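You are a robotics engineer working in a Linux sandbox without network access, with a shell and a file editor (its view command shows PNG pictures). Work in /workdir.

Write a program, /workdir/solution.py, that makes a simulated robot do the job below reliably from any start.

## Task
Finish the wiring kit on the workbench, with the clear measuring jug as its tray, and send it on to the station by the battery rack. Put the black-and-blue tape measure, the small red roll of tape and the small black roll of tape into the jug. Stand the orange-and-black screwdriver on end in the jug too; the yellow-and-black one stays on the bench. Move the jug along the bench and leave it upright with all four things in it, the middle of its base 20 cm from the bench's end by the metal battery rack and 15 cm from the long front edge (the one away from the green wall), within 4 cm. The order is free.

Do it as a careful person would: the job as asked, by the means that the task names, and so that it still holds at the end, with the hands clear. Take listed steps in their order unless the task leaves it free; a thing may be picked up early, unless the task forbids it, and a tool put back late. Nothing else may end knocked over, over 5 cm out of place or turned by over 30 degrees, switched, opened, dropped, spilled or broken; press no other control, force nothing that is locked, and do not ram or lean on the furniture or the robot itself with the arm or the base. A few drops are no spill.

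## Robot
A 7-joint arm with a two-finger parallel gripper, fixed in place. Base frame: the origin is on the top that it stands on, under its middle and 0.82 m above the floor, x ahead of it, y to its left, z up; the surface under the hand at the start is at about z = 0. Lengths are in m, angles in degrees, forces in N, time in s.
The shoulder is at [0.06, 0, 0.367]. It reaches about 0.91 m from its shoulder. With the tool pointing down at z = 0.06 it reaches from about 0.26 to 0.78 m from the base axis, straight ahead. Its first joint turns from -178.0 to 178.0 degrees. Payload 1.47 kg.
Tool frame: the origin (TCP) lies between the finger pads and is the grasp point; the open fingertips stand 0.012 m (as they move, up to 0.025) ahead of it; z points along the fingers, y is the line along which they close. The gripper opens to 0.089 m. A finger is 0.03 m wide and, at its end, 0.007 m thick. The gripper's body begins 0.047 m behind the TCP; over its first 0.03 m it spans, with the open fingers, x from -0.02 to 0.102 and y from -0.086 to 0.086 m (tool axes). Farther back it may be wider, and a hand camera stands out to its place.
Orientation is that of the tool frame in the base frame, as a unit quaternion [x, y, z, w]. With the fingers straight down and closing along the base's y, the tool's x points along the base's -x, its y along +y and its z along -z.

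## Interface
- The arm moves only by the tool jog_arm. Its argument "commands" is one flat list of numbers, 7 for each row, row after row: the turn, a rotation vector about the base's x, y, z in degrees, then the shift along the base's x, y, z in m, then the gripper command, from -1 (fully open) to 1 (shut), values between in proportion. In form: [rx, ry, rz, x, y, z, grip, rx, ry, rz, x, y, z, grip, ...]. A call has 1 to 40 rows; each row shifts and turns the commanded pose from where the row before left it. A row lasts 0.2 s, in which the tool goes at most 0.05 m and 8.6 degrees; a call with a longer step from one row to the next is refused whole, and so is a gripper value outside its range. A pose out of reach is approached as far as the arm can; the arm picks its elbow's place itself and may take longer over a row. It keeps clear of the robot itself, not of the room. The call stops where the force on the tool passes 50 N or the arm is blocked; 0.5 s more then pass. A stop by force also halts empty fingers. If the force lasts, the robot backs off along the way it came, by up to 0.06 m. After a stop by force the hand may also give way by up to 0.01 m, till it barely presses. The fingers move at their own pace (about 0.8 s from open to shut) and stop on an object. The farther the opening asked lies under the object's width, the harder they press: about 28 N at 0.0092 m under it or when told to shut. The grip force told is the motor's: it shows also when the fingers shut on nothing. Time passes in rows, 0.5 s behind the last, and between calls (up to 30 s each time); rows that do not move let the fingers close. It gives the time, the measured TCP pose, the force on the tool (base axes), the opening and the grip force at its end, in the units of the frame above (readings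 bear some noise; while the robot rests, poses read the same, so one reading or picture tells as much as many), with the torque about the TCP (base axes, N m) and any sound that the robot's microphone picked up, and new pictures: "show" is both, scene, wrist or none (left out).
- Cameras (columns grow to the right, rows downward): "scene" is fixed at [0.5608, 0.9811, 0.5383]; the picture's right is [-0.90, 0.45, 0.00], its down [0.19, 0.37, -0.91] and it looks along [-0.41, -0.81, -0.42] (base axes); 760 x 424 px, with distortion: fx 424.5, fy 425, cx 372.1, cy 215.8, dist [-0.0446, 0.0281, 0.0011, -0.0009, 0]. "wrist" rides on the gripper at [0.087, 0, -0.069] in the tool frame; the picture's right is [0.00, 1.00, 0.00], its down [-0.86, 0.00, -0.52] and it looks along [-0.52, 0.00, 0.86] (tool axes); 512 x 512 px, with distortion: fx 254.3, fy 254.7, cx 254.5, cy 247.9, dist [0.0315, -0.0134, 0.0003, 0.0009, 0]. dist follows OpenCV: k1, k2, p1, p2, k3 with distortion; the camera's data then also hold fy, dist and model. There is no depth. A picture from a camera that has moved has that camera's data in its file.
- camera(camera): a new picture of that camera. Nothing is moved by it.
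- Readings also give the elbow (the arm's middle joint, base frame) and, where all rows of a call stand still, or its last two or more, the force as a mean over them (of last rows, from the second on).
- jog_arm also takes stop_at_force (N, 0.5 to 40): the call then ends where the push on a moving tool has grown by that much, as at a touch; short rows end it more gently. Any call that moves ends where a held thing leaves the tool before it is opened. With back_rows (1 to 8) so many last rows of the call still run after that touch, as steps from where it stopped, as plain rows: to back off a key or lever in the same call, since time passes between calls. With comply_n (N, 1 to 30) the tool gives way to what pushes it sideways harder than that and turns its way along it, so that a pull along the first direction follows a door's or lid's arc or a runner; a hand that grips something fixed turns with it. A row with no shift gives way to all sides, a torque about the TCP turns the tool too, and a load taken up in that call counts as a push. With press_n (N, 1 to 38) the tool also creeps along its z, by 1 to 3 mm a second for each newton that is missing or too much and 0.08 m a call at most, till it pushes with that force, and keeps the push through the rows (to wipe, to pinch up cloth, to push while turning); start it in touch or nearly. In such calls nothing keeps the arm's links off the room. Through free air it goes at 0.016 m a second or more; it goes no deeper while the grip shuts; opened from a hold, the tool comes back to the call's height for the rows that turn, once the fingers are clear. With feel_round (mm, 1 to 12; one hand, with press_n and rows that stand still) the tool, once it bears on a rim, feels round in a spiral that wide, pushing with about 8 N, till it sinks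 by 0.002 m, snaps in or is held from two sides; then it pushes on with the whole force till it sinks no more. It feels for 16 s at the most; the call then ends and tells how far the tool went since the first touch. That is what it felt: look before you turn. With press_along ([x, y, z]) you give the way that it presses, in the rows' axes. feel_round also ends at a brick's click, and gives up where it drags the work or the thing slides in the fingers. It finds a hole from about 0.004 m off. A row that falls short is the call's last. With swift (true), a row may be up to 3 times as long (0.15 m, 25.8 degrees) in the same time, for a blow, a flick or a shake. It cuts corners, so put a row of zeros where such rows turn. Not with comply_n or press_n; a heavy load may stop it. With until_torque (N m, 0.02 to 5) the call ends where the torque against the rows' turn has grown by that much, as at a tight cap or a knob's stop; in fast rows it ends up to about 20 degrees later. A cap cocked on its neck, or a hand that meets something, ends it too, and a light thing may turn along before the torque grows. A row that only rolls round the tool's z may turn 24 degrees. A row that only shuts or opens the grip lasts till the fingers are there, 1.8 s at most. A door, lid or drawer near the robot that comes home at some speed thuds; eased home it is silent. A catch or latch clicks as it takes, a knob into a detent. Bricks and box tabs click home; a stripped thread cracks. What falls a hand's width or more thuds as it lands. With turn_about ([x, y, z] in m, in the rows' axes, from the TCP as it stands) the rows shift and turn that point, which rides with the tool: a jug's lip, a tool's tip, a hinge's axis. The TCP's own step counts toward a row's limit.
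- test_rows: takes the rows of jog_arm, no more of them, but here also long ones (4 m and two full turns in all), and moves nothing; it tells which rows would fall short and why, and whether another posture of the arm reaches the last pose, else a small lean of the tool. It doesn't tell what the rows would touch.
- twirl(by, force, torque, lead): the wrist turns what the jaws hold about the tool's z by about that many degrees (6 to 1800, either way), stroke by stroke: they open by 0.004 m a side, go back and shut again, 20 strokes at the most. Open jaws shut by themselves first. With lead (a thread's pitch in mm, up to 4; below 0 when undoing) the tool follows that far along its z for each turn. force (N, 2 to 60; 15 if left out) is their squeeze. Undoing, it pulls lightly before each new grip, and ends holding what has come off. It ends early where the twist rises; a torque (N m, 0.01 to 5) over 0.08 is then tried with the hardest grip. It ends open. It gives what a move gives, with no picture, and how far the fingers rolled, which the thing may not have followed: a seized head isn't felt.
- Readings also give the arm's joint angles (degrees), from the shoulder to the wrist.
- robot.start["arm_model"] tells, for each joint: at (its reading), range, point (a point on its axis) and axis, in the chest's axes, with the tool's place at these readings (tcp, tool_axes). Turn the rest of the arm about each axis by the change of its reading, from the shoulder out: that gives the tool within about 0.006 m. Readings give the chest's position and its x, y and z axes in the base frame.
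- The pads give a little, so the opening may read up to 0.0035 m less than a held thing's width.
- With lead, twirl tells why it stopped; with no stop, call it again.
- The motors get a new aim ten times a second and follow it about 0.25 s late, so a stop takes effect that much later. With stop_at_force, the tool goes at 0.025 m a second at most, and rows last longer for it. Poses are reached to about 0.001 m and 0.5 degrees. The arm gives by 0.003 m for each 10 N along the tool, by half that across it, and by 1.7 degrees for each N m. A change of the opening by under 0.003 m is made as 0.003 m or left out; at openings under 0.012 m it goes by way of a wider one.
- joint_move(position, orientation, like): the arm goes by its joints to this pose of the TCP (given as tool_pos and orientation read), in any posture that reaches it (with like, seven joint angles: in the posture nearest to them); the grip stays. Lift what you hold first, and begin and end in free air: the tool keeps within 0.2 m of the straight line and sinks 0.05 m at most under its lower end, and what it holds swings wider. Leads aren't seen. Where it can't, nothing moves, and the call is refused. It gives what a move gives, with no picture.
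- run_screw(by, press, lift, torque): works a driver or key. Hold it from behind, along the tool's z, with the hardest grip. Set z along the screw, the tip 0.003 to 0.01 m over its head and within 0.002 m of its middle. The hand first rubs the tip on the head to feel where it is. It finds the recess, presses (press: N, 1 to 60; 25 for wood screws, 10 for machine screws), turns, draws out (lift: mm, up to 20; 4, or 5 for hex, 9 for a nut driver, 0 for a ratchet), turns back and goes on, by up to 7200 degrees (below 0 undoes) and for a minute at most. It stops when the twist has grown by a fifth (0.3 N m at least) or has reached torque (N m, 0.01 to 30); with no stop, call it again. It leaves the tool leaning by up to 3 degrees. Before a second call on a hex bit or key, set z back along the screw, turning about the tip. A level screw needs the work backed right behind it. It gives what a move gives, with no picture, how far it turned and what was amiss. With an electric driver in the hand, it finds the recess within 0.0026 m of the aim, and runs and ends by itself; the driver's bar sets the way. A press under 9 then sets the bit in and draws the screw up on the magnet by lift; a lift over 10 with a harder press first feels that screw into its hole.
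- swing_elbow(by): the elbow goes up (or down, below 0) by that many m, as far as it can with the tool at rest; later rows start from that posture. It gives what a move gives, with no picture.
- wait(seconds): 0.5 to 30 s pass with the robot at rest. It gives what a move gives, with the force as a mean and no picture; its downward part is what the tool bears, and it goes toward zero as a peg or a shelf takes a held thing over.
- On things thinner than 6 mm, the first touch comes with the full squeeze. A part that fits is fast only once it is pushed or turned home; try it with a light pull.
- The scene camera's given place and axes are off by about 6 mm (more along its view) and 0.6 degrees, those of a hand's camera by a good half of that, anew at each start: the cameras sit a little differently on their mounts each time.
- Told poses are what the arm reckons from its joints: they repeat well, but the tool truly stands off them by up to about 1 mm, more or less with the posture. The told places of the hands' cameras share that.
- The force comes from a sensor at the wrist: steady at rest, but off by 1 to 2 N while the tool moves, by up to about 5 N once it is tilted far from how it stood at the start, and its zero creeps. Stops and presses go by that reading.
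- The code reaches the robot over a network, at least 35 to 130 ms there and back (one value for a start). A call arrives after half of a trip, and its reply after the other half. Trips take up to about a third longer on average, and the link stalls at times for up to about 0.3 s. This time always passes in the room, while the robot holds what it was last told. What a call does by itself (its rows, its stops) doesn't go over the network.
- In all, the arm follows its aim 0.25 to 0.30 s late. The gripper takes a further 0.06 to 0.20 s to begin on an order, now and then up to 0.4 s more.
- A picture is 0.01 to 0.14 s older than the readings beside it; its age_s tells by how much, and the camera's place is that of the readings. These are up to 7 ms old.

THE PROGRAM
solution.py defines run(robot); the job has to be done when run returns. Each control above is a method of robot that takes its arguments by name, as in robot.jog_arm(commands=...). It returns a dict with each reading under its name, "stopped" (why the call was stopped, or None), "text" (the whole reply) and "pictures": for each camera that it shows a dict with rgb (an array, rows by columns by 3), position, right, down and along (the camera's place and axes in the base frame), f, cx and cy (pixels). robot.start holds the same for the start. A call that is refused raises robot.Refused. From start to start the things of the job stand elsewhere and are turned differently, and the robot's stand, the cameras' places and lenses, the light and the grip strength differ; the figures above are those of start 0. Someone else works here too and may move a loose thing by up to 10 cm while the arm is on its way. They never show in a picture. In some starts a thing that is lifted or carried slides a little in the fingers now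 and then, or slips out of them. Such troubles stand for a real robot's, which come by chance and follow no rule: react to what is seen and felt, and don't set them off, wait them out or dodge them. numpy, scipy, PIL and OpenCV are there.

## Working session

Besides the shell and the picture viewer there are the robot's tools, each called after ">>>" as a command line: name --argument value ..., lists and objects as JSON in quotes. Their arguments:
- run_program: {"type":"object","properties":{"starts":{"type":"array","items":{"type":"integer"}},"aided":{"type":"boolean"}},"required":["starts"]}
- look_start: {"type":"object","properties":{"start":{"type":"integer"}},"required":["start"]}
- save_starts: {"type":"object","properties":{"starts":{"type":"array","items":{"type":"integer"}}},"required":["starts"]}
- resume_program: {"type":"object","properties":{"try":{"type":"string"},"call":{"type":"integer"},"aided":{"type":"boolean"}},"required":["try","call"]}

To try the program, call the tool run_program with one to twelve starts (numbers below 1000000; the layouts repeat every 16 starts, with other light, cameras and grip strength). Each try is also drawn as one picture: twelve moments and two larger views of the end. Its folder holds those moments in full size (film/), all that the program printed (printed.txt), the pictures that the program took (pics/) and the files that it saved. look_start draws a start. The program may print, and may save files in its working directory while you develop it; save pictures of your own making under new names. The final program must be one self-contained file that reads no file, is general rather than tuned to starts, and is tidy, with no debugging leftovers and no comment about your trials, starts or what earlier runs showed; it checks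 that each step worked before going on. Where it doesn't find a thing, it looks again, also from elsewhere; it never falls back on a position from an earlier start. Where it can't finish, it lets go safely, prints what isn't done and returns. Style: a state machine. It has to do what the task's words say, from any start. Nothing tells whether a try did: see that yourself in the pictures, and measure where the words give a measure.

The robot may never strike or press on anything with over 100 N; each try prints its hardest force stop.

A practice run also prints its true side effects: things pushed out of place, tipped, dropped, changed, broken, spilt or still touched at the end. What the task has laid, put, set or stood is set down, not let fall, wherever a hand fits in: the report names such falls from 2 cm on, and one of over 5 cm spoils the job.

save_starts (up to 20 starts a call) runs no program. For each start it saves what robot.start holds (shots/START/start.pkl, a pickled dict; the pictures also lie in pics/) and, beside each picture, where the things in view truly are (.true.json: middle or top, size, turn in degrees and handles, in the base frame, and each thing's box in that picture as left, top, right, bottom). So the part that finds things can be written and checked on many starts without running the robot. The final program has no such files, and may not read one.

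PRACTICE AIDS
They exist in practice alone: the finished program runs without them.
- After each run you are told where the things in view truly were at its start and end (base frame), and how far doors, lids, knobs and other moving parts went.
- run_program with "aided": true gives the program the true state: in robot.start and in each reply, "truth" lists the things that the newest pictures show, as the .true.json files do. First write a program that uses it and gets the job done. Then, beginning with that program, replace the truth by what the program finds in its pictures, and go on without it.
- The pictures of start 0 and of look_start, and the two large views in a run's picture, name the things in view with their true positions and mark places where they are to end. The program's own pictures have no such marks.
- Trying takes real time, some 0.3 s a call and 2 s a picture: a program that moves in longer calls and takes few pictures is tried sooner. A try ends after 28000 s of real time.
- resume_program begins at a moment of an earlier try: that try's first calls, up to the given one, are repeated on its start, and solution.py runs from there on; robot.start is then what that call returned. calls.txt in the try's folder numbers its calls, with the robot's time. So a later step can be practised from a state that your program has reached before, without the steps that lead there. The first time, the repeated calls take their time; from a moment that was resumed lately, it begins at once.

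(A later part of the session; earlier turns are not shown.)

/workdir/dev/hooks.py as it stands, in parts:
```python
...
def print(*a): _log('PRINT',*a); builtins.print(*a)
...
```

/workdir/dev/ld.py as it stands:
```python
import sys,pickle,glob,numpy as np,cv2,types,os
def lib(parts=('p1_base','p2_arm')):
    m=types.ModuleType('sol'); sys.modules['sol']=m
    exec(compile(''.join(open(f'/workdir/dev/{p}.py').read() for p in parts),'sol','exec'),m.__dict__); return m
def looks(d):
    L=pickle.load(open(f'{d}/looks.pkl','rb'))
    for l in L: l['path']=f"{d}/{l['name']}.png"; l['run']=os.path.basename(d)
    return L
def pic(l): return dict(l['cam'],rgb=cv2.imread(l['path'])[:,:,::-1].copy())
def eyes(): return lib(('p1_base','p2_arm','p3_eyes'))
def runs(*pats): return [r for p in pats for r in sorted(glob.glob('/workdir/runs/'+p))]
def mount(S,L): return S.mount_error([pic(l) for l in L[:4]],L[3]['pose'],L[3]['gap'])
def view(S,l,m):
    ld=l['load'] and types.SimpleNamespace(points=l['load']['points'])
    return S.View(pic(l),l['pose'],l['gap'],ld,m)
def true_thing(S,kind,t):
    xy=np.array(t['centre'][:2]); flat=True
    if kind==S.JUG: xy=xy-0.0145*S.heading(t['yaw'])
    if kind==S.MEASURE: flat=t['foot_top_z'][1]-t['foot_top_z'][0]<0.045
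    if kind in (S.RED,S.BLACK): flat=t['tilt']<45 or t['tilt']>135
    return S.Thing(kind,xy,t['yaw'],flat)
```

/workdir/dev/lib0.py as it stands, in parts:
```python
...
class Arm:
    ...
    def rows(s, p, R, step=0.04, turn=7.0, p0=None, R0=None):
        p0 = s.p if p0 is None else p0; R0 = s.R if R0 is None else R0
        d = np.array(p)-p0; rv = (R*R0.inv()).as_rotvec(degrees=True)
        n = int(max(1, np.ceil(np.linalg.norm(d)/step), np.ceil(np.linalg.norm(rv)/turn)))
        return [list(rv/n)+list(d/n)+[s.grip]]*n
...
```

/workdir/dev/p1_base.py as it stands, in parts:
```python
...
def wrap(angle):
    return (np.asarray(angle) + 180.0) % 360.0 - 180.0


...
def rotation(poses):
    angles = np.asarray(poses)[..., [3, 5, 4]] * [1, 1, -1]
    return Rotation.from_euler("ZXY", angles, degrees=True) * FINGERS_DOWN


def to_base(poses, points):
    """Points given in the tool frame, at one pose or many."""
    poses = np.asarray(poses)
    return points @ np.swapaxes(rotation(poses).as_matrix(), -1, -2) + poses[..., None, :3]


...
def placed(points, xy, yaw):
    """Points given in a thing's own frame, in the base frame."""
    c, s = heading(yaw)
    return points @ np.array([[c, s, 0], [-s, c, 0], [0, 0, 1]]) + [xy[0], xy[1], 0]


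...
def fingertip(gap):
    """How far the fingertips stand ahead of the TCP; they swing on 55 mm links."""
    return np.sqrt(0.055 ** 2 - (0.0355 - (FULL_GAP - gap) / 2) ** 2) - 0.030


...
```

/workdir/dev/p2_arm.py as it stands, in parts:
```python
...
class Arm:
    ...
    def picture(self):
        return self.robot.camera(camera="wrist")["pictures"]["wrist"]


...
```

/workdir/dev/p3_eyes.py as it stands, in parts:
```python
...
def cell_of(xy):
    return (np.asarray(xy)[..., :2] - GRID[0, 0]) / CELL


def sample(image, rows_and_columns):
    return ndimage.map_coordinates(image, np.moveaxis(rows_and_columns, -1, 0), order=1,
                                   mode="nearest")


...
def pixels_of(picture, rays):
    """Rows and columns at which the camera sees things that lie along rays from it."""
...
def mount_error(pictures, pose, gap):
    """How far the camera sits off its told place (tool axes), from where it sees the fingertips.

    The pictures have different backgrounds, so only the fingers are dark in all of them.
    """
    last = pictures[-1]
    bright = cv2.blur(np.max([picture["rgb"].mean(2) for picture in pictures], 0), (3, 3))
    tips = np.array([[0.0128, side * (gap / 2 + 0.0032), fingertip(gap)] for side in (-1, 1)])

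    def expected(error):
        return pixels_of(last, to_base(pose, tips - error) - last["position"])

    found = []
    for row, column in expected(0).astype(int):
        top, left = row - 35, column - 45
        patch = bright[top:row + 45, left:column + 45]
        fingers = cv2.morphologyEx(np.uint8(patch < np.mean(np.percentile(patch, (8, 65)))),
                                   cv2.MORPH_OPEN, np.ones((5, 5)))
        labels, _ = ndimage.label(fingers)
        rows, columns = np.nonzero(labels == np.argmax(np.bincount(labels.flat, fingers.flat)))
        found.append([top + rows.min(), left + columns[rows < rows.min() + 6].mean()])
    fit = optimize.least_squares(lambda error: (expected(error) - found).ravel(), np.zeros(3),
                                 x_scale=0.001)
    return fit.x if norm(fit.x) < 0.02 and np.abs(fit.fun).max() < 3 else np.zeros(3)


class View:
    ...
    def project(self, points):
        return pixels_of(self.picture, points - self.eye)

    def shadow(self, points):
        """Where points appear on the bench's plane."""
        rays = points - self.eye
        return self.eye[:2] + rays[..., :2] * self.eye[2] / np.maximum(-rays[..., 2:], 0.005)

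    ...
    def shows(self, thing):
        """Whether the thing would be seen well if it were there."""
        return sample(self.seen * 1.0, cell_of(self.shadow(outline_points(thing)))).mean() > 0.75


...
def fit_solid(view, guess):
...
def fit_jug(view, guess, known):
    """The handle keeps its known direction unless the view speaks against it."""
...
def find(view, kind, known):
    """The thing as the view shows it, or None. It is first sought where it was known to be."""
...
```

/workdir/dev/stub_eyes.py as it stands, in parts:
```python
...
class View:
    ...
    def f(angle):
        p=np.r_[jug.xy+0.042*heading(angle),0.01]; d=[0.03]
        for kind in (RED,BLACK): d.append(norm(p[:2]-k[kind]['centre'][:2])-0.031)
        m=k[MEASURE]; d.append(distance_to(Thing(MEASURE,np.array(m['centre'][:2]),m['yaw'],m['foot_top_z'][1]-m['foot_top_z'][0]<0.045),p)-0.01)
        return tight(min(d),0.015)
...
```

```bash
cd /workdir; cat dev/p4_job.py
```

```text
# ---------------------------------------------------------------- ways of taking a thing

@dataclass
class Grasp:
    pose: np.ndarray
    opening: float
    width: float


@dataclass
class Load:
    """What the hand holds: the thing as it rested, and its outline in the tool frame."""
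    thing: Thing
    pose: np.ndarray
    width: float
    points: np.ndarray


def grasp_round(point, angles, opening, width, lowest):
    """A grasp centred on a point, as deep as lets the fingertips stay above the height lowest."""
    pose = np.r_[point, angles]
    tips = to_base(pose, np.vstack([hand_points(opening), hand_points(width)]))
    slope = -rotation(pose).as_matrix()[2, 2]
    return Grasp(unwound(backed_off(pose, (lowest - tips[:, 2].min()) / slope)), opening, width)


def jug_grasps(jug):
    """Pinches of the wall under the rim, between the handle and the spout."""
    for angle, side, pitch in product((50, 75, 100, 125, -50, -75, -100, -125), (1, -1),
                                      (0, -15, 15)):
        outward = jug.yaw + angle
        pad = jug.xy + (jug_radius(0.128) - 0.001) * heading(outward)
        pose = pose_at(pad, 0.128, outward + 90 * side, pitch, 3.5 * side)
        yield abs(pitch) / 8, Grasp(unwound(backed_off(pose, 0.008)), 0.028, 0.007)


def driver_grasps(driver):
    """Grasps near the butt let it be stood up; the others only let it be laid elsewhere."""
    for_standing = product((0.170, 0.163, 0.178), (180,), (-10, -20, 0), (0, -12, 12))
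    for_moving = product((0.135, 0.165), (0, 180), (0, -15, 15, -30, 30), (0, -15, 15))
    for extra, choices in ((0, for_standing), (5, for_moving)):
        for (from_tip, turn, pitch, roll), opening in product(choices, (0.058, 0.045)):
            xy = driver.xy + (DRIVER_LENGTH / 2 - from_tip) * heading(driver.yaw)
            cost = (extra + abs(from_tip - 0.170) / 0.02 + abs(pitch + 10) / 20 + abs(roll) / 8
                    + (0.058 - opening) / 0.015)
            yield cost, grasp_round(np.r_[xy, DRIVER_RADIUS], (driver.yaw + turn, pitch, roll),
                                    opening, 2 * DRIVER_RADIUS, 0.003)


def block_grasps(thing):
    """Grasps across a roll or the tape measure."""
    _, width, height = extent(thing)
    if thing.flat:
        turns = range(0, 360, 90 if thing.kind == MEASURE else 20)
    else:
        turns = (0, 180)
    leans = [(pitch, 0) for pitch in (0, -10, 10, -20, 20, -32, 32)]
    leans += list(product((0, -15, 15), (-12, 12)))
    opening, lowest = min(FULL_GAP, width + 0.034), max(0.003, height - 0.027)
    for turn, (pitch, roll) in product(turns, leans):
        point = np.r_[thing.xy, (height + lowest) / 2]
        yield abs(pitch) / 8 + abs(roll) / 4, grasp_round(point, (thing.yaw + turn, pitch, roll),
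                                                          opening, width, lowest)


def grasps(thing):
    return {JUG: jug_grasps, DRIVER: driver_grasps}.get(thing.kind, block_grasps)(thing)


def has_moved(old, new, tolerance):
    ends = [placed(np.array([[-0.07, 0, 0], [0.07, 0, 0]]), t.xy, t.yaw) for t in (old, new)]
    if old.kind == DRIVER:
        return norm(ends[0] - ends[1])[0] > tolerance or abs(wrap(old.yaw - new.yaw)) > 8
    is_round = old.kind in (RED, BLACK) and old.flat
    turned = not is_round and abs(wrap(2 * (old.yaw - new.yaw))) > 24
    return turned or old.flat != new.flat or norm(old.xy - new.xy) > tolerance


def tight(room, wanted):
    """The cost of having less room than wanted."""
    return 3 * max(0.0, 1 - room / wanted)


# ---------------------------------------------------------------- the state machine

class Job:
    """Each state is a method that returns the next state, or None at the end.

    survey -> choose -> reach -> grip -> stow | move_jug | stand -> choose ... -> finish;
    a Setback in any state leads to recover, and from there back to choose.
    """
    SURVEY = ((0.30, 0.68), (0.30, 0.36), (0.33, 0.05), (0.28, -0.32))
    SEARCH = ((0.12, 0.60), (0.42, 0.52), (0.30, 0.20), (0.30, -0.14), (0.25, -0.56))
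    MOST_SETBACKS = 7

    def __init__(self, robot):
        self.arm = Arm(robot)
        self.bench = Bench()
        self.world = {}
        self.inside = set()
        self.blocked = set()
        self.setbacks = Counter()
        self.bad_grasps = []
        self.target = self.grasp = self.load = None
        self.measure_yaw = 0.0

    # ---- looking

    def look(self):
        """Takes a picture and brings the places of the things up to date."""
        view = View(self.arm.picture(), self.arm.pose, self.arm.gap, self.load)
        for kind in (JUG, BLACK, RED, MEASURE, DRIVER):
            if kind in self.inside or (self.load and self.load.thing.kind == kind):
                continue
            known = self.world.get(kind)
            found = find(view, kind, known)
            if found:
                self.world[kind] = found
            elif known and view.shows(known):
                del self.world[kind]
        self.bench.note(view, self.world.values())
        return view

    def look_at(self, xy, z=0.30):
        self.arm.swing_to(viewpoint(np.asarray(xy), z))
        return self.look()

    def seek(self, kind, last_seen=None):
        """Finds a thing, first where it was last, then all over the bench; ends above it."""
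        spots = [np.array(xy) for xy in self.SURVEY + self.SEARCH]
        start = self.world[kind].xy if kind in self.world else last_seen
        if start is not None:
            spots = [start] + sorted(spots, key=lambda xy: norm(xy - start))
        for xy in spots:
            view = self.look_at(xy, 0.30 if xy is start else 0.38)
            if kind in self.world and norm(self.world[kind].xy - xy) > 0.06:
                view = self.look_at(self.world[kind].xy)
            if kind in self.world:
                return view
        self.setbacks[self.target] += 2
        raise Setback(f"the {kind} is nowhere to be seen")

    # ---- planning

    def clearance(self, way, points, ignore=()):
        cloud = to_base(densify(way, 0.015, 6.0), points).reshape(-1, 3)
        cloud = cloud[cloud[:, 2] < max(0.3, cloud[:, 2].min() + 0.01)]
        others = [thing for kind, thing in self.world.items() if kind not in ignore]
        return min(distance_to_stand(cloud).min(), 1.0,
                   *(distance_to(thing, cloud).min() for thing in others))

    def cheapest(self, options, points, what):
        """The cheapest (cost, way, ...) that is in reach, and clear of things up to its last leg."""
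        for _, way, *rest in sorted(options, key=lambda option: option[0])[:80]:
            if self.clearance(way[:-1], points) > 0.003 and self.arm.reaches(way):
                return way, *rest
        raise Blocked(f"there is no way to {what}")

    def hand_and_load(self):
        return np.vstack([hand_points(self.load.width), self.load.points])

    def carrying_ways(self, goal, lifts):
        """Yields (cost, way) for the load: low, and not along the bench's edge, if possible."""
        now, rest = self.arm.pose, self.load.pose[2]
        for lift in lifts:
            yield 1 + 20 * lift, route(now, goal, rest + lift)
            inboard = pose_at(self.bench.inboard(now[:2], 0.10), rest + lift, *now[3:])
            if now[2] < rest + 0.01 and norm(inboard[:2] - now[:2]) > 0.01:
                first = at_height(now, rest + min(lift, 0.03))
                yield 20 * lift, [first] + route(inboard, goal, rest + lift)

    def plan_grasp(self, thing):
        now, options = self.arm.pose, []
        for cost, grasp in grasps(thing):
            cost += strain(grasp.pose) + abs(grasp.pose[3] - now[3]) / 300
            if cost > 14:
                continue
            hand, near = hand_points(grasp.opening), backed_off(grasp.pose, 0.08)
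            room = self.clearance([near, grasp.pose], hand, ignore=[thing.kind])
            if room < 0.004:
                continue
            cost += tight(room, 0.03) + tight(self.bench.room(to_base(grasp.pose, hand)), 0.012)
            cost += 1.5 * sum(np.all(np.abs(grasp.pose - bad) < [0.005] * 3 + [15, 5, 5])
                              for bad in self.bad_grasps)
            options.append((cost + 0.1, route(now, near, SAFE_HEIGHT) + [grasp.pose], grasp))
            if norm(near[:3] - now[:3]) < 0.05:
                options.append((cost, [near, grasp.pose], grasp))
        return self.cheapest(options, hand_points(FULL_GAP), f"take the {thing.kind}")

    def plan_stow(self):
        """The way to the pose at which the hand is deepest in the jug."""
        jug, load, options = self.world[JUG], self.load, []
        hand = hand_points(load.width + 0.007)
        heights = np.arange(0.2, 0.08, -0.003)
        for yaw, pitch in product(range(0, 360, 20), (0, -10, 10, -20, 20)):
            pose = pose_at((0, 0), 0, yaw, pitch)
            held = to_base(pose, load.points)
            pose = unwound(pose_at(jug.xy - held[:, :2].mean(0), 0, yaw, pitch))
            cloud = to_base(pose, hand) + heights[:, None, None] * [0, 0, 1]
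            free = np.minimum(distance_to(jug, cloud), distance_to_stand(cloud)).min(1) > 0.003
            pose[2] = heights[np.argmin(np.r_[free, False]) - 1]
            if not free[0] or pose[2] + held[:, 2].min() > JUG_HEIGHT - 0.015:
                continue
            cost = (strain(pose) + abs(pitch - load.pose[4]) / 8 + pose[2] / 0.01
                    + abs(pose[3] - self.arm.pose[3]) / 200)
            lift = JUG_HEIGHT + 0.03 - held[:, 2].min() - load.pose[2]
            options += [(cost + extra, way) for extra, way in self.carrying_ways(pose, [lift])]
        return self.cheapest(options, self.hand_and_load(), "get into the jug")[0]

    def plan_set_down(self, places):
        """The way to set the load down at one of the places (cost, xy, turn)."""
        load, points, options = self.load, self.hand_and_load(), []
        lifts = (0.025, 0.06, 0.09) if load.thing.kind == JUG else (0.05, 0.12, 0.18)
        for cost, xy, turn in places:
            spot = placed(np.r_[load.pose[:2] - load.thing.xy, 0], xy, turn)
            pose = unwound(pose_at(spot, *load.pose[2:] + [0, turn, 0, 0]))
            room = self.clearance([pose], points)
            if room < 0.01:
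                continue
            cost += strain(pose) + abs(pose[3] - self.arm.pose[3]) / 150 + tight(room, 0.05)
            cost += tight(self.bench.room(to_base(pose, points)), 0.025)
            options += [(cost + extra, way, xy, turn)
                        for extra, way in self.carrying_ways(pose, lifts)]
        return self.cheapest(options, points, f"set the {load.thing.kind} down")

    def parking_places(self):
        """Places on the open bench from which the load can well be taken again."""
        load = self.load
        for spot, turn in product(lattice((0.20, -0.40, 0), (0.36, 0.48, 0), (5, 12, 1)),
                                  range(-180, 180, 30)):
            xy = self.bench.inboard(spot[:2], 0.09)
            yaw = load.thing.yaw + turn
            again = unwound(pose_at(xy - 0.07 * heading(yaw), 0.03, yaw + 180))
            if norm(xy - SHOULDER[:2]) > 0.29 and norm(xy - load.thing.xy) > 0.06:
                yield strain(again) + 3 * norm(xy - self.arm.pose[:2]), xy, turn

    def plan_standing(self, crowding, tried):
        """The way to put the screwdriver's tip on the jug's floor, beside what lies there."""
        jug, load, options = self.world[JUG], self.load, []
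        facing, points = azimuth(jug.xy), self.hand_and_load()
        for angle, lean in product(range(0, 360, 15), (0, -8, 8)):
            along, across = heading(angle - facing)
            pose = pose_at((0, 0), 0, facing, 90 + load.pose[4] + lean + 4 * along, 4 * across)
            spot = np.r_[jug.xy + 0.042 * heading(angle), JUG_FLOOR]
            pose[:3] = spot - to_base(pose, load.points[-1:])[0]
            room = self.clearance([pose], hand_points(0.055))
            if room < 0.002 or self.clearance([pose], points) < -0.0005:
                continue
            cost = (crowding(angle) + 0.7 * abs(along) + abs(lean) / 8 + tight(room, 0.012) / 3
                    + 3 * sum(abs(wrap(angle - old)) < 40 for old in tried))
            over = pose + [0, 0, JUG_HEIGHT + 0.025, 0, 0, 0]
            options.append((cost, [at_height(self.arm.pose, over[2]), over, pose], angle))
        return self.cheapest(options, points, "stand the screwdriver in the jug")

    # ---- the states

    def survey(self):
        for xy in self.SURVEY:
            self.look_at(xy, 0.38)
        for xy in self.SEARCH:
            if self.bench.find_corner():
                return self.choose
            self.look_at(xy, 0.38)
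        raise Setback("the bench's corner isn't to be seen")

    def left_to_do(self):
        left = [kind for kind in (BLACK, RED, MEASURE) if kind not in self.inside]
        jug, goal = self.world.get(JUG), self.bench.goal()
        if jug is None or goal is None or norm(jug.xy - goal) > 0.018:
            left.append(JUG)
        return left + [DRIVER] * (DRIVER not in self.inside)

    def choose(self):
        """The screwdriver comes last: standing in the jug, it is in the hand's way."""
        if self.bench.goal() is None:
            return self.survey if self.setbacks[None] < 2 else self.finish
        left = [kind for kind in self.left_to_do() if self.setbacks[kind] < self.MOST_SETBACKS]
        if not left:
            return self.finish
        self.target = min(left, key=lambda kind: (kind == DRIVER, kind in self.blocked,
                                                  self.setbacks[kind] * (kind in self.blocked)))
        if JUG not in self.world:
            self.seek(JUG)
            return self.choose
        return self.reach

    def reach(self):
        """Brings the open fingers round the target, checking on it as they come closer."""
        arm, kind = self.arm, self.target
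        self.seek(kind)
        for _ in range(6):
            thing = self.world[kind]
            way, self.grasp = self.plan_grasp(thing)
            arm.follow(way[:-1])
            arm.set_gap(self.grasp.opening)
            self.look()
            if kind not in self.world:
                break
            if has_moved(thing, self.world[kind], 0.003):
                continue
            short = arm.feel(way[-1], 5)
            self.look()
            if kind not in self.world or has_moved(thing, self.world[kind], 0.012):
                break
            if short < 0.004:
                return self.grip
            self.bad_grasps.append(self.grasp.pose)
            raise Setback(f"the fingers met something on the way to the {kind}")
        raise Setback(f"the {kind} isn't where it was")

    def grip(self):
        arm, kind, grasp = self.arm, self.target, self.grasp
        arm.set_gap(grasp.width - 0.014)
        if not max(grasp.width - 0.006, 0.002) < arm.gap < grasp.width + 0.007:
            self.bad_grasps.append(grasp.pose)
            arm.set_gap(grasp.opening)
            raise Setback(f"the fingers missed the {kind}")
        thing = self.world.pop(kind)
        points = to_tool(arm.pose, outline_points(thing))
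        if kind != JUG:
            points[:, 1] -= points[:, 1].mean()
        self.load = Load(thing, arm.pose, arm.gap, points)
        if kind == DRIVER:
            can_stand = points[-1, 0] < -0.15 and -23 < arm.pose[4] < 3
            return self.stand if can_stand else self.park
        return self.move_jug if kind == JUG else self.stow

    def holding(self):
        return self.load is not None and self.arm.gap > max(self.load.width - 0.007, 0.002)

    def check_hold(self):
        self.arm.weight()
        if not self.holding():
            raise Setback(f"the {self.target} slipped out of the fingers")

    def let_go(self, extra):
        self.arm.set_gap(self.load.width + extra)
        self.load = None

    def stow(self):
        """Lowers the load into the jug as far as the hand goes, and lets go."""
        arm, kind = self.arm, self.target
        for _ in range(5):
            jug = self.world.get(JUG)
            if jug is None:
                break
            way = self.plan_stow()
            arm.follow(way[:-1])
            self.look()
            if JUG not in self.world or norm(self.world[JUG].xy - jug.xy) > 0.003:
                continue
            if arm.feel(way[-1], 3) > 0.002:
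                arm.follow([arm.pose + [0, 0, 0.002, 0, 0, 0]])
            self.check_hold()
            self.look()
            sunk = to_base(arm.pose, self.load.points)[:, 2].min() < JUG_HEIGHT - 0.005
            if sunk and JUG in self.world and norm(self.world[JUG].xy - jug.xy) < 0.015:
                if kind == MEASURE:
                    self.measure_yaw = arm.pose[3] - jug.yaw
                self.let_go(0.007)
                return self.check_stowed
            arm.follow(way[-2:-1])
            self.look()
        raise Setback("the jug isn't where it was")

    def check_stowed(self):
        self.arm.rise()
        self.inside.add(self.target)
        view = self.look()
        if JUG not in self.world:
            view = self.seek(JUG)
        if not shows_in_jug(view, self.world[JUG], self.target):
            self.inside.remove(self.target)
            raise Setback(f"the {self.target} isn't to be seen in the jug")
        self.blocked.clear()
        return self.choose

    def set_down(self, places):
        arm, thing = self.arm, self.load.thing
        way, xy, turn = self.plan_set_down(places)
        resting = arm.pose[2] < self.load.pose[2] + 0.005
        unloaded = arm.weight()
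        arm.follow(way[:1], step=0.01)
        if thing.kind == JUG and resting and arm.weight() - unloaded < 0.5:
            raise Setback("the jug didn't come up")
        arm.follow(way[1:-1], step=0.025, turn=4.0)
        self.check_hold()
        arm.feel(way[-1] - [0, 0, 0.002, 0, 0, 0], 7 if thing.kind == JUG else 4)
        self.let_go(0.016)
        self.world[thing.kind] = replace(thing, xy=xy, yaw=thing.yaw + turn)
        arm.follow([backed_off(arm.pose, 0.05)], step=0.02)

    def park(self):
        """Lays the load where there is room to take it again."""
        self.set_down(self.parking_places())
        self.setbacks[self.target] += 1
        return self.choose

    def move_jug(self):
        """The tape measure is turned to point at the robot: that leaves room at its sides."""
        jug, goal = self.load.thing, self.bench.goal()
        self.world.pop(DRIVER, None) if DRIVER in self.inside else None
        places = []
        for turn in range(-180, 180, 15):
            handle = jug.yaw + turn - azimuth(goal)
            cost = 2 * abs(heading(handle + self.measure_yaw)[1]) + (abs(wrap(handle)) > 140)
            places.append((cost * (DRIVER not in self.inside), goal, turn))
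        try:
            self.set_down(places)
        except Blocked:
            self.set_down(self.parking_places())
        self.setbacks[JUG] += 1
        self.blocked.clear()
        return self.check_jug

    def check_jug(self):
        """Measures where the jug stands, and whether the screwdriver stands in it."""
        self.seek(JUG)
        if DRIVER in self.inside:
            butt = find_standing(self.look_at(self.world[JUG].xy, 0.36), self.world.get(JUG))
            if butt is None:
                self.inside.remove(DRIVER)
                self.world.pop(DRIVER, None)
                self.target = DRIVER
                raise Setback("the screwdriver doesn't stand in the jug")
            self.world[DRIVER] = butt
        return self.choose

    def stand(self):
        """Turns the screwdriver tip down over the jug and feels for the jug's floor."""
        arm, xy = self.arm, self.world[JUG].xy
        facing = azimuth(xy)
        ready = pose_at(xy - 0.2 * heading(facing), 0.15, facing, self.load.pose[4])
        way, = self.cheapest(self.carrying_ways(ready, (0.06, 0.12, 0.2)), self.hand_and_load(),
                             "carry the screwdriver")
        arm.follow(way)
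        view = self.seek(JUG)
        jug = self.world[JUG]
        crowding, facing, tried = crowding_in(view, jug), azimuth(jug.xy), []
        arm.swing_to(pose_at(jug.xy - 0.05 * heading(facing), 0.37, facing, 78))
        for allowed in (0.010, 0.016, 0.022, 0.028):
            way, angle = self.plan_standing(crowding, tried)
            arm.follow(way[:-1])
            self.check_hold()
            short = arm.feel(way[-1] - [0, 0, 0.01, 0, 0, 0], 3) - 0.01
            if short < allowed:
                self.look()
                self.let_go(0.022)
                self.inside.add(DRIVER)
                away = backed_off(arm.pose, 0.07)
                arm.follow([away, at_height(away, 0.33)], step=0.02)
                return self.check_jug
            tried.append(angle)
            arm.follow(way[-2:-1], step=0.02)
        raise Setback("the screwdriver's tip doesn't get down to the jug's floor")

    def recover(self):
        """Frees the hand; a thing that slipped out is looked for where it fell."""
        arm = self.arm
        arm.weight()
        if self.holding():
            return self.put_back
        lost, self.load = self.load, None
        here = arm.pose
        if lost:
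            arm.set_gap(lost.width + 0.016)
        if here[2] < 0.12:
            arm.follow([backed_off(here, 0.06)], step=0.02)
        arm.rise()
        if lost:
            self.look_at(here[:2], 0.34)
            if self.target not in self.world:
                return self.find_lost
        return self.choose

    def find_lost(self):
        view = self.seek(JUG)
        if self.target == DRIVER and find_standing(view, self.world[JUG]):
            self.inside.add(DRIVER)
            return self.check_jug
        if self.target not in self.world and shows_in_jug(view, self.world[JUG], self.target):
            self.inside.add(self.target)
        return self.choose

    def put_back(self):
        """Sets the load down again: the jug where it hangs, other things where they came from."""
        arm, load = self.arm, self.load
        if load.thing.kind == JUG:
            arm.feel(at_height(arm.pose, load.pose[2] - 0.002), 7)
            self.let_go(0.016)
            return self.recover
        if arm.pose[4] > 45:
            arm.follow([at_height(arm.pose, 0.37)])
            arm.swing_to(viewpoint(arm.pose[:2], 0.33))
        self.set_down([(0, load.thing.xy, 0), *((cost + 2, xy, turn) for cost, xy, turn
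                                                in self.parking_places())])
        return self.choose

    def finish(self):
        self.arm.rise()
        left = self.left_to_do()
        for kind in left:
            print("Not done: the jug isn't at its place." if kind == JUG
                  else f"Not done: the {kind} isn't in the jug.")
        if not left:
            print("Done: the jug stands at its place with all four things in it.")


def run(robot):
    job = Job(robot)
    state = job.survey
    while state:
        try:
            state = state()
        except (Setback, robot.Refused) as setback:
            print(f"Setback: {setback}")
            job.setbacks[job.target] += 1
            if isinstance(setback, Blocked):
                job.blocked.add(job.target)
            state = job.recover if sum(job.setbacks.values()) < 30 else None
```

```bash
cd /workdir; cat > dev/t_find.py <<'EOF'
import sys,time; sys.path.insert(0,'/workdir/dev')
from ld import *
S=eyes()
pats=sys.argv[1:] or ['008_start16']
for d in runs(*pats):
    L=looks(d); m=mount(S,L); print(d,np.round(m*1000,1))
    for l in L[:4]:
        v=view(S,l,m); out=[]
        for kind in (S.JUG,S.BLACK,S.RED,S.MEASURE,S.DRIVER):
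            t0=time.time(); f=S.find(v,kind,None); dt=time.time()-t0
            tt=S.true_thing(S,kind,l['known'][kind]) if 0 else (true_thing(S,kind,l['known'][kind]) if kind in l['known'] else None)
            sh=tt is not None and v.shows(tt)
            if f is None: out.append(f"{kind[:3]}{'*' if sh else ' '} none"); continue
            e=(f.xy-tt.xy)*1000 if tt is not None else [999,999]
            out.append(f"{kind[:3]}{'*' if sh else ' '} s{f.score:.2f} e({e[0]:.0f},{e[1]:.0f}) y{S.wrap(f.yaw-(tt.yaw if tt else 0)):.0f} {dt:.1f}s")
        print(' ',l['name'][:3],' | '.join(out))
EOF
python dev/t_find.py 008_start16 008_start18 008_start19
```

```text
/workdir/runs/008_start16 [-3.8  1.7 -1.4]
  L00 jug  s0.32 e(-199,681) y122 0.2s | bla* s0.63 e(1,-4) y-168 0.0s | red  s0.56 e(0,-6) y119 0.0s | tap* s0.75 e(2,1) y-10 0.1s | scr  none
  L01 jug  s0.68 e(2,-3) y-1 0.2s | bla* s0.71 e(-0,-5) y-168 0.0s | red* s0.74 e(-1,-5) y119 0.0s | tap* s0.75 e(0,-7) y-2 0.1s | scr  s0.26 e(-254,169) y-113 0.4s
  L02 jug* s0.66 e(-2,-3) y-2 0.2s | bla  none | red* s0.73 e(-5,-6) y119 0.0s | tap  none | scr* s0.47 e(-2,1) y0 0.7s
  L03 jug  s0.48 e(-2,-2) y79 0.3s | bla  none | red  none | tap  none | scr* s0.53 e(-5,5) y-0 0.7s
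/workdir/runs/008_start18 [ 0.4  1.9 -1.6]
  L00 jug  s0.30 e(-246,707) y98 0.3s | bla* s0.65 e(-3,-2) y-91 0.1s | red* s0.61 e(-2,-2) y-139 0.0s | tap* s0.68 e(-6,4) y166 0.1s | scr  none
  L01 jug  s0.67 e(-1,0) y-18 0.3s | bla* s0.70 e(-2,-3) y-91 0.0s | red* s0.72 e(-3,-3) y-139 0.0s | tap* s0.76 e(-6,0) y175 0.1s | scr  none
  L02 jug* s0.58 e(-2,-1) y-1 0.3s | bla  none | red* s0.74 e(-3,-4) y-139 0.0s | tap* s0.78 e(-3,-10) y-159 0.1s | scr* s0.51 e(-1,-2) y-2 0.8s
  L03 jug  s0.32 e(-169,-378) y43 0.3s | bla  none | red  none | tap  none | scr* s0.58 e(-0,-1) y-2 0.8s
/workdir/runs/008_start19 [-1.8 -3.  -3.8]
  L00 jug  s0.25 e(-305,660) y-37 0.3s | bla* s0.66 e(-5,-4) y-143 0.0s | red  s0.58 e(-9,-2) y10 0.0s | tap* s0.83 e(-3,-7) y-179 0.1s | scr  none
  L01 jug  s0.88 e(-10,0) y1 0.3s | bla  s0.67 e(-2,-7) y-143 0.0s | red* s0.64 e(-7,-3) y10 0.0s | tap  none | scr  s0.27 e(-191,179) y64 0.5s
  L02 jug* s0.67 e(-4,0) y-2 0.3s | bla  none | red* s0.75 e(-3,-0) y10 0.0s | tap  none | scr* s0.42 e(-8,3) y-3 0.8s
  L03 jug  s0.76 e(4,-2) y-1 0.3s | bla  none | red  none | tap  none | scr* s0.61 e(-1,1) y-3 0.7s
```

```bash
cd /workdir; cat > dev/t_cal.py <<'EOF'
import sys,time; sys.path.insert(0,'/workdir/dev')
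from ld import *
from scipy import optimize
from scipy.spatial.transform import Rotation as Ro
S=eyes()
res={}
for d in runs(*sys.argv[1:]):
    L=looks(d); m=mount(S,L); obs=[]
    for l in L:
        if l['load']: continue
        v=view(S,l,m)
        for kind in (S.BLACK,S.RED,S.JUG):
            if kind not in l['seen'] or kind in l['inside']: continue
            tt=true_thing(S,kind,l['seen'][kind])
            if not v.shows(tt) or not tt.flat: continue
            f=S.fit_jug(v,tt,tt) if kind==S.JUG else S.fit_solid(v,tt)
            if f.score<0.55: continue
            z=0.11 if kind==S.JUG else 0.0095
            obs.append((np.r_[f.xy,z]-v.eye,l['cam']['position'],S.rotation(l['pose']).as_matrix(),np.r_[tt.xy,z],kind))
    def r(p):
        out=[]
        for ray,eye,R,C,k in obs:
            e=eye+R@p[:3]; q=Ro.from_rotvec(R@p[3:]).apply(ray); out+=list((e+q*(C[2]-e[2])/q[2]-C)[:2])
        return np.r_[out,p[3:]*0.05]
    f=optimize.least_squares(r,np.zeros(6),loss='soft_l1',f_scale=0.001,x_scale=0.001)
    print(d[-12:],len(obs),'est',np.round(m*1000,1),'fit',np.round(f.x[:3]*1000,1),np.round(np.degrees(f.x[3:]),2),'rms %.1f'%(1000*np.std(f.fun)),'est rms %.1f'%(1000*np.std(r(np.r_[m,0,0,0]))),'zero rms %.1f'%(1000*np.std(r(np.zeros(6)))))
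    tip=np.array([0.0128,0,0.012])-[0.087,0,-0.069]
    print('      at tips: fit',np.round(1000*(f.x[:3]+np.cross(f.x[3:],tip)),1),'diff',np.round(1000*(m-f.x[:3]-np.cross(f.x[3:],tip)),1))
EOF
python dev/t_cal.py 007_start1 '008_start1*' > /tmp/a.txt & python dev/t_cal.py '008_start2*' > /tmp/b.txt; wait; cat /tmp/a.txt /tmp/b.txt
```

```text
s/007_start1 18 est [-7.4 -0.1 11. ] fit [-4.2 -0.2  6.2] [-0.18  0.42  0.01] rms 0.6 est rms 1.8 zero rms 2.4
      at tips: fit [-3.6  0.   6.7] diff [-3.8 -0.1  4.3]
/008_start16 14 est [-3.8  1.7 -1.4] fit [-1.5  2.4 -4.9] [0.34 0.33 0.17] rms 0.4 est rms 1.9 zero rms 1.8
      at tips: fit [-1.   1.7 -4.5] diff [-2.7  0.1  3. ]
/008_start18 17 est [ 0.4  1.9 -1.6] fit [ 2.6  3.4 -5.8] [ 0.15  0.3  -0.06] rms 0.6 est rms 1.3 zero rms 2.1
      at tips: fit [ 3.   3.3 -5.4] diff [-2.6 -1.4  3.8]
/008_start19 12 est [-1.8 -3.  -3.8] fit [-0.  -5.6 -8.6] [-0.38  0.59 -0.8 ] rms 0.5 est rms 2.3 zero rms 3.0
      at tips: fit [ 0.8 -4.1 -7.8] diff [-2.6  1.   4. ]
/008_start20 13 est [-4.7 -0.9  8.2] fit [-2.9 -1.   5.5] [-0.01  0.35  0.36] rms 0.4 est rms 1.4 zero rms 2.1
      at tips: fit [-2.4 -1.4  5.9] diff [-2.3  0.5  2.3]
/008_start21 14 est [-4.9 -4.3  0.6] fit [-2.1 -4.9 -2.8] [ 0.14  0.16 -0.57] rms 0.5 est rms 1.3 zero rms 3.3
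      at tips: fit [-1.9 -4.4 -2.6] diff [-3.   0.1  3.2]
/008_start22 13 est [-8.   2.1  5.4] fit [-4.8  2.6  1.6] [ 0.12 -0.19 -0.12] rms 0.3 est rms 1.4 zero rms 2.7
      at tips: fit [-5.   2.6  1.4] diff [-3.  -0.5  4.1]
/008_start23 19 est [0. 0. 0.] fit [-0.4  0.4 -0.3] [-0.33 -0.34  0.18] rms 0.7 est rms 2.0 zero rms 2.0
      at tips: fit [-0.9  0.7 -0.7] diff [ 0.9 -0.7  0.7]
/008_start24 19 est [0.5 0.4 0.6] fit [ 3.6  1.5 -2.7] [0.29 0.17 0.18] rms 0.6 est rms 1.7 zero rms 1.5
      at tips: fit [ 3.9  0.9 -2.4] diff [-3.3 -0.4  3.1]
```

```bash
cd /workdir; sed -i 's/gap \/ 2 + 0.0032/gap \/ 2 + 0.0051/' dev/p3_eyes.py; cat > /tmp/t.py <<'EOF'
import sys; sys.path.insert(0,'/workdir/dev')
from ld import *
S=eyes(); rows=[]
for d in runs('008_start2[234]'):
    L=looks(d); P=[pic(l) for l in L[:4]]
    b=cv2.blur(np.max([p['rgb'].mean(2) for p in P],0),(3,3))
    rows.append(np.hstack([cv2.cvtColor(np.uint8(b),cv2.COLOR_GRAY2BGR)[200:400]]+[p['rgb'][200:400,:,::-1] for p in P[::3]]))
    print(mount(S,L))
cv2.imwrite('/workdir/v/a.png',np.vstack(rows))
EOF
python /tmp/t.py
```

```text
[-0.00537218  0.00217895  0.00236857]
[0. 0. 0.]
[ 0.00349608  0.00044529 -0.00256774]
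```

View /workdir/v/a.png

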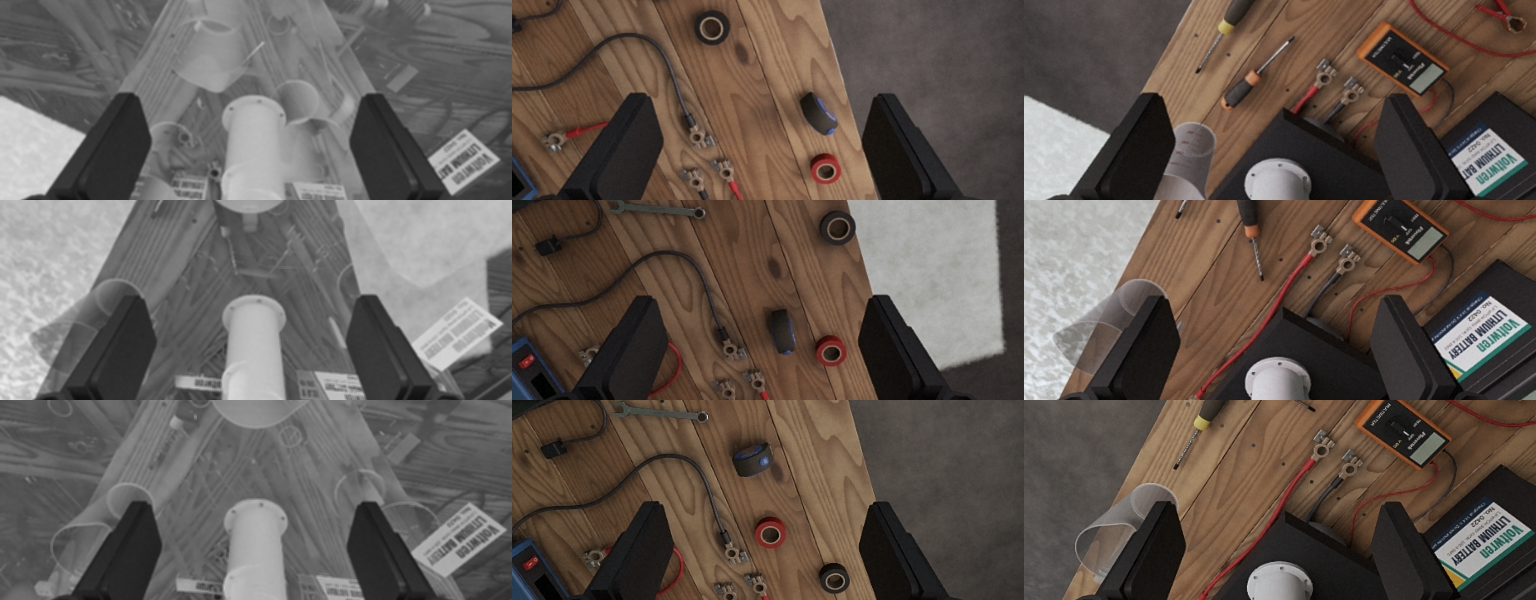

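```bash
cd /workdir; python - <<'EOF'
p='dev/p3_eyes.py'; s=open(p).read()
s=s.replace("""        fingers = cv2.morphologyEx(np.uint8(patch < np.mean(np.percentile(patch, (8, 65)))),
                                   cv2.MORPH_OPEN, np.ones((5, 5)))
""","""        limit = (np.percentile(patch, 12) + np.percentile(patch[:25], 25)) / 2
        fingers = cv2.morphologyEx(np.uint8(patch < limit), cv2.MORPH_OPEN, np.ones((5, 5)))
""")
open(p,'w').write(s)
EOF
python dev/t_cal.py 007_start1 '008_start1*' > /tmp/a.txt & python dev/t_cal.py '008_start2*' > /tmp/b.txt; wait; cat /tmp/a.txt /tmp/b.txt
```

```text
s/007_start1 22 est [-4.7 -0.2  8.2] fit [-4.9 -0.7  7. ] [-0.19  0.44 -0.  ] rms 0.8 est rms 1.3 zero rms 2.5
      at tips: fit [-4.3 -0.4  7.6] diff [-0.5  0.3  0.7]
/008_start16 19 est [-1.   1.8 -4.7] fit [-1.9  1.7 -4.5] [0.3  0.35 0.15] rms 0.6 est rms 1.7 zero rms 1.6
      at tips: fit [-1.4  1.1 -4.1] diff [ 0.4  0.7 -0.6]
/008_start18 19 est [ 3.3  1.9 -4.8] fit [ 3.   1.9 -5.9] [ 0.01  0.23 -0.14] rms 0.8 est rms 0.9 zero rms 1.9
      at tips: fit [ 3.3  2.  -5.6] diff [-0.  -0.1  0.8]
/008_start19 19 est [ 1.2 -3.2 -7.3] fit [-0.5 -6.4 -7.7] [-0.39  0.59 -0.87] rms 0.8 est rms 1.8 zero rms 3.0
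      at tips: fit [ 0.4 -4.8 -6.9] diff [ 0.8  1.6 -0.4]
/008_start20 18 est [-2.  -0.9  5.3] fit [-2.8 -1.7  6. ] [-0.07  0.3   0.37] rms 0.7 est rms 1.3 zero rms 2.3
      at tips: fit [-2.4 -2.1  6.3] diff [ 0.5  1.1 -1. ]
/008_start21 19 est [-2.2 -4.5 -2.6] fit [-1.5 -6.1 -2.6] [ 0.02  0.05 -0.56] rms 0.7 est rms 1.1 zero rms 3.6
      at tips: fit [-1.4 -5.4 -2.5] diff [-0.7  0.9 -0.1]
/008_start22 23 est [-5.1  2.2  2.4] fit [-4.6  1.4  1.9] [ 0.04 -0.23 -0.19] rms 0.6 est rms 0.9 zero rms 2.6
      at tips: fit [-4.9  1.6  1.7] diff [-0.3  0.6  0.7]
/008_start23 19 est [0. 0. 0.] fit [-0.4  0.4 -0.3] [-0.33 -0.34  0.18] rms 0.7 est rms 2.0 zero rms 2.0
      at tips: fit [-0.9  0.7 -0.7] diff [ 0.9 -0.7  0.7]
/008_start24 23 est [ 3.5  0.5 -2.6] fit [ 3.5  1.  -2.1] [0.25 0.16 0.12] rms 0.6 est rms 1.3 zero rms 1.5
      at tips: fit [ 3.7  0.5 -1.9] diff [-0.2 -0.  -0.7]
```

```bash
cd /workdir; cat > /tmp/t.py <<'EOF'
import sys; sys.path.insert(0,'/workdir/dev')
from ld import *
from scipy import ndimage
S=eyes(); rows=[]
for d in runs('008_start2[234]'):
    L=looks(d); P=[pic(l) for l in L[:4]]; pose,gap=L[3]['pose'],L[3]['gap']
    b=cv2.blur(np.max([p['rgb'].mean(2) for p in P],0),(3,3))
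    tips = np.array([[0.0128, side * (gap / 2 + 0.0051), S.fingertip(gap)] for side in (-1, 1)])
    r=[]
    for row,column in S.pixels_of(P[3],S.to_base(pose,tips)-P[3]['position']).astype(int):
        patch=b[row-35:row+45,column-45:column+45]; limit=(np.percentile(patch, 12) + np.percentile(patch[:25], 25)) / 2
        print(row,column,limit,np.percentile(patch,12))
        r+=[np.uint8(np.clip(patch*2,0,255)),np.uint8(patch<limit)*255]
    rows.append(np.hstack(r))
cv2.imwrite('/workdir/v/a.png',cv2.resize(np.vstack(rows),None,fx=3,fy=3))
EOF
python /tmp/t.py
```

```text
298 136 73.6851851851852 41.81481481481495
299 374 69.9999999999999 45.74074074074051
299 136 75.1666666666666 43.48148148148151
299 372 80.11111111111092 54.11111111111083
298 135 75.8564814814814 37.88888888888882
299 373 66.5024074074073 38.29185185185173
```

View /workdir/v/a.png

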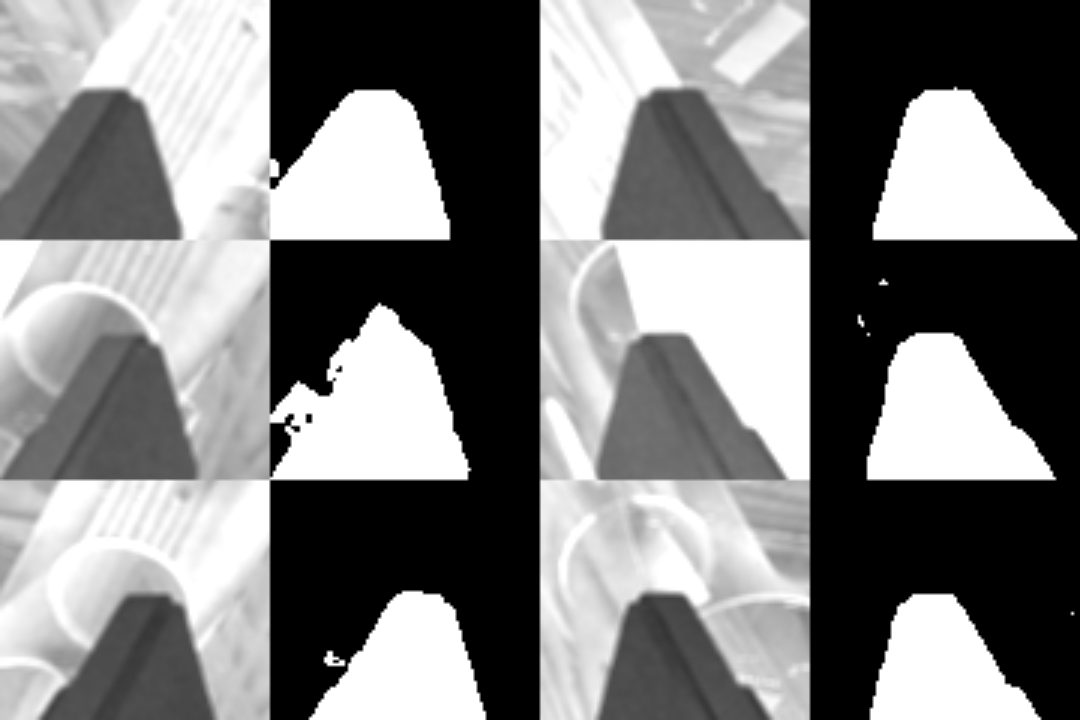

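```bash
cd /workdir; sed -i 's/picture\["rgb"\].mean(2) for picture in pictures/picture["rgb"][..., 0] for picture in pictures/' dev/p3_eyes.py; python dev/t_cal.py 007_start1 '008_start1*' > /tmp/a.txt & python dev/t_cal.py '008_start2*' > /tmp/b.txt; wait; cat /tmp/a.txt /tmp/b.txt | grep -v 'at tips'; ls runs/008_start16 | head -50; ls shots/0
```

```text
s/007_start1 22 est [-4.8 -0.2  8.3] fit [-5.  -0.7  7. ] [-0.19  0.45 -0.  ] rms 0.8 est rms 1.3 zero rms 2.5
/008_start16 19 est [-1.   1.8 -4.7] fit [-1.8  1.7 -4.6] [0.3  0.33 0.13] rms 0.6 est rms 1.7 zero rms 1.6
/008_start18 19 est [ 3.2  2.  -4.7] fit [ 3.2  1.9 -6. ] [ 0.02  0.2  -0.15] rms 0.8 est rms 1.0 zero rms 1.9
/008_start19 18 est [ 1.1 -3.1 -7.2] fit [-0.5 -6.4 -7.6] [-0.39  0.58 -0.85] rms 0.8 est rms 1.8 zero rms 3.0
/008_start20 18 est [-2.  -0.9  5.4] fit [-3.1 -1.7  6. ] [-0.07  0.32  0.36] rms 0.7 est rms 1.3 zero rms 2.3
/008_start21 19 est [-2.2 -4.5 -2.6] fit [-1.5 -6.1 -2.5] [ 0.    0.04 -0.56] rms 0.7 est rms 1.1 zero rms 3.6
/008_start22 23 est [-5.1  2.2  2.4] fit [-4.5  1.5  1.9] [ 0.06 -0.24 -0.2 ] rms 0.6 est rms 0.9 zero rms 2.6
/008_start23 20 est [-2.1  2.3 -0.8] fit [-0.2  0.4 -0. ] [-0.33 -0.36  0.17] rms 0.7 est rms 1.2 zero rms 2.0
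/008_start24 23 est [ 3.7  0.4 -2.5] fit [ 3.4  0.9 -2.1] [0.24 0.17 0.13] rms 0.6 est rms 1.2 zero rms 1.5
L00_survey_None.png
L01_survey_None.png
L02_survey_None.png
L03_survey_None.png
L04_reach_black.png
L05_reach_black.png
L06_reach_black.png
L07_stow_black.png
L08_stow_black.png
L09_check_stowed_black.png
L10_reach_red.png
L11_reach_red.png
L12_reach_red.png
L13_stow_red.png
L14_stow_red.png
L15_check_stowed_red.png
L16_reach_tape.png
L17_reach_tape.png
L18_reach_tape.png
L19_stow_tape.png
L20_stow_tape.png
L21_check_stowed_tape.png
L22_reach_jug.png
L23_reach_jug.png
L24_reach_jug.png
L25_check_jug_jug.png
L26_reach_screwdriver.png
L27_reach_screwdriver.png
L28_reach_screwdriver.png
L29_recover_screwdriver.png
L30_reach_screwdriver.png
L31_reach_screwdriver.png
L32_reach_screwdriver.png
L33_reach_screwdriver.png
L34_reach_screwdriver.png
L35_reach_screwdriver.png
L36_reach_screwdriver.png
L37_reach_screwdriver.png
L38_reach_screwdriver.png
L39_reach_screwdriver.png
L40_reach_screwdriver.png
L41_reach_screwdriver.png
L42_reach_screwdriver.png
L43_reach_screwdriver.png
L44_reach_screwdriver.png
L45_stand_screwdriver.png
L46_stand_screwdriver.png
L47_check_jug_screwdriver.png
L48_check_jug_screwdriver.png
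calls.txt
pics
start.pkl
```

```bash
cd /workdir; cat > /tmp/t.py <<'EOF'
import sys; sys.path.insert(0,'/workdir/dev')
from ld import *
S=eyes(); rows=[]
for d in runs('007_start1','008_start*'):
    L=looks(d); m=mount(S,L); r=[]
    ls=[l for l in L if 'reach_screw' in l['name']][:2]
    for l in ls:
        v=view(S,l,m); t=true_thing(S,S.DRIVER,l['known'][S.DRIVER])
        g=np.stack(np.meshgrid(np.arange(-0.12,0.12,0.0007),np.arange(-0.03,0.03,0.0007)),-1)
        P=S.placed(np.dstack([g,0*g[...,0]+0.0155]),t.xy,t.yaw); px=v.project(P)
        im=cv2.remap(v.picture['rgb'][:,:,::-1].copy(),np.float32(px[...,1]),np.float32(px[...,0]),cv2.INTER_LINEAR)
        c=S.cell_of(v.shadow(P)); o=S.sample(v.colours['orange'],c); b=S.sample(v.colours['black'],c); ot=S.sample(v.colours['other'],c)
        r+=[im,np.uint8(255*np.dstack([b,ot*0.4,o]))]
        print(d[-8:],l['name'],'%.2f'%S.fit_solid(v,t).score,end=' | ')
    print(); rows.append(np.hstack(r))
cv2.imwrite('/workdir/v/a.png',np.vstack(rows))
EOF
python /tmp/t.py
```

```text
7_start1 L26_reach_screwdriver 0.64 | 7_start1 L27_reach_screwdriver 0.42 | 
_start16 L26_reach_screwdriver 0.54 | _start16 L27_reach_screwdriver 0.63 | 
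_start18 L26_reach_screwdriver 0.60 | _start18 L27_reach_screwdriver 0.58 | 
_start19 L26_reach_screwdriver 0.61 | _start19 L27_reach_screwdriver 0.59 | 
_start20 L30_reach_screwdriver 0.60 | _start20 L31_reach_screwdriver 0.39 | 
_start21 L26_reach_screwdriver 0.58 | _start21 L27_reach_screwdriver 0.65 | 
_start22 L30_reach_screwdriver 0.51 | _start22 L31_reach_screwdriver 0.37 | 
_start23 L26_reach_screwdriver 0.66 | _start23 L27_reach_screwdriver 0.55 | 
_start24 L26_reach_screwdriver 0.55 | _start24 L27_reach_screwdriver 0.58 | 
```

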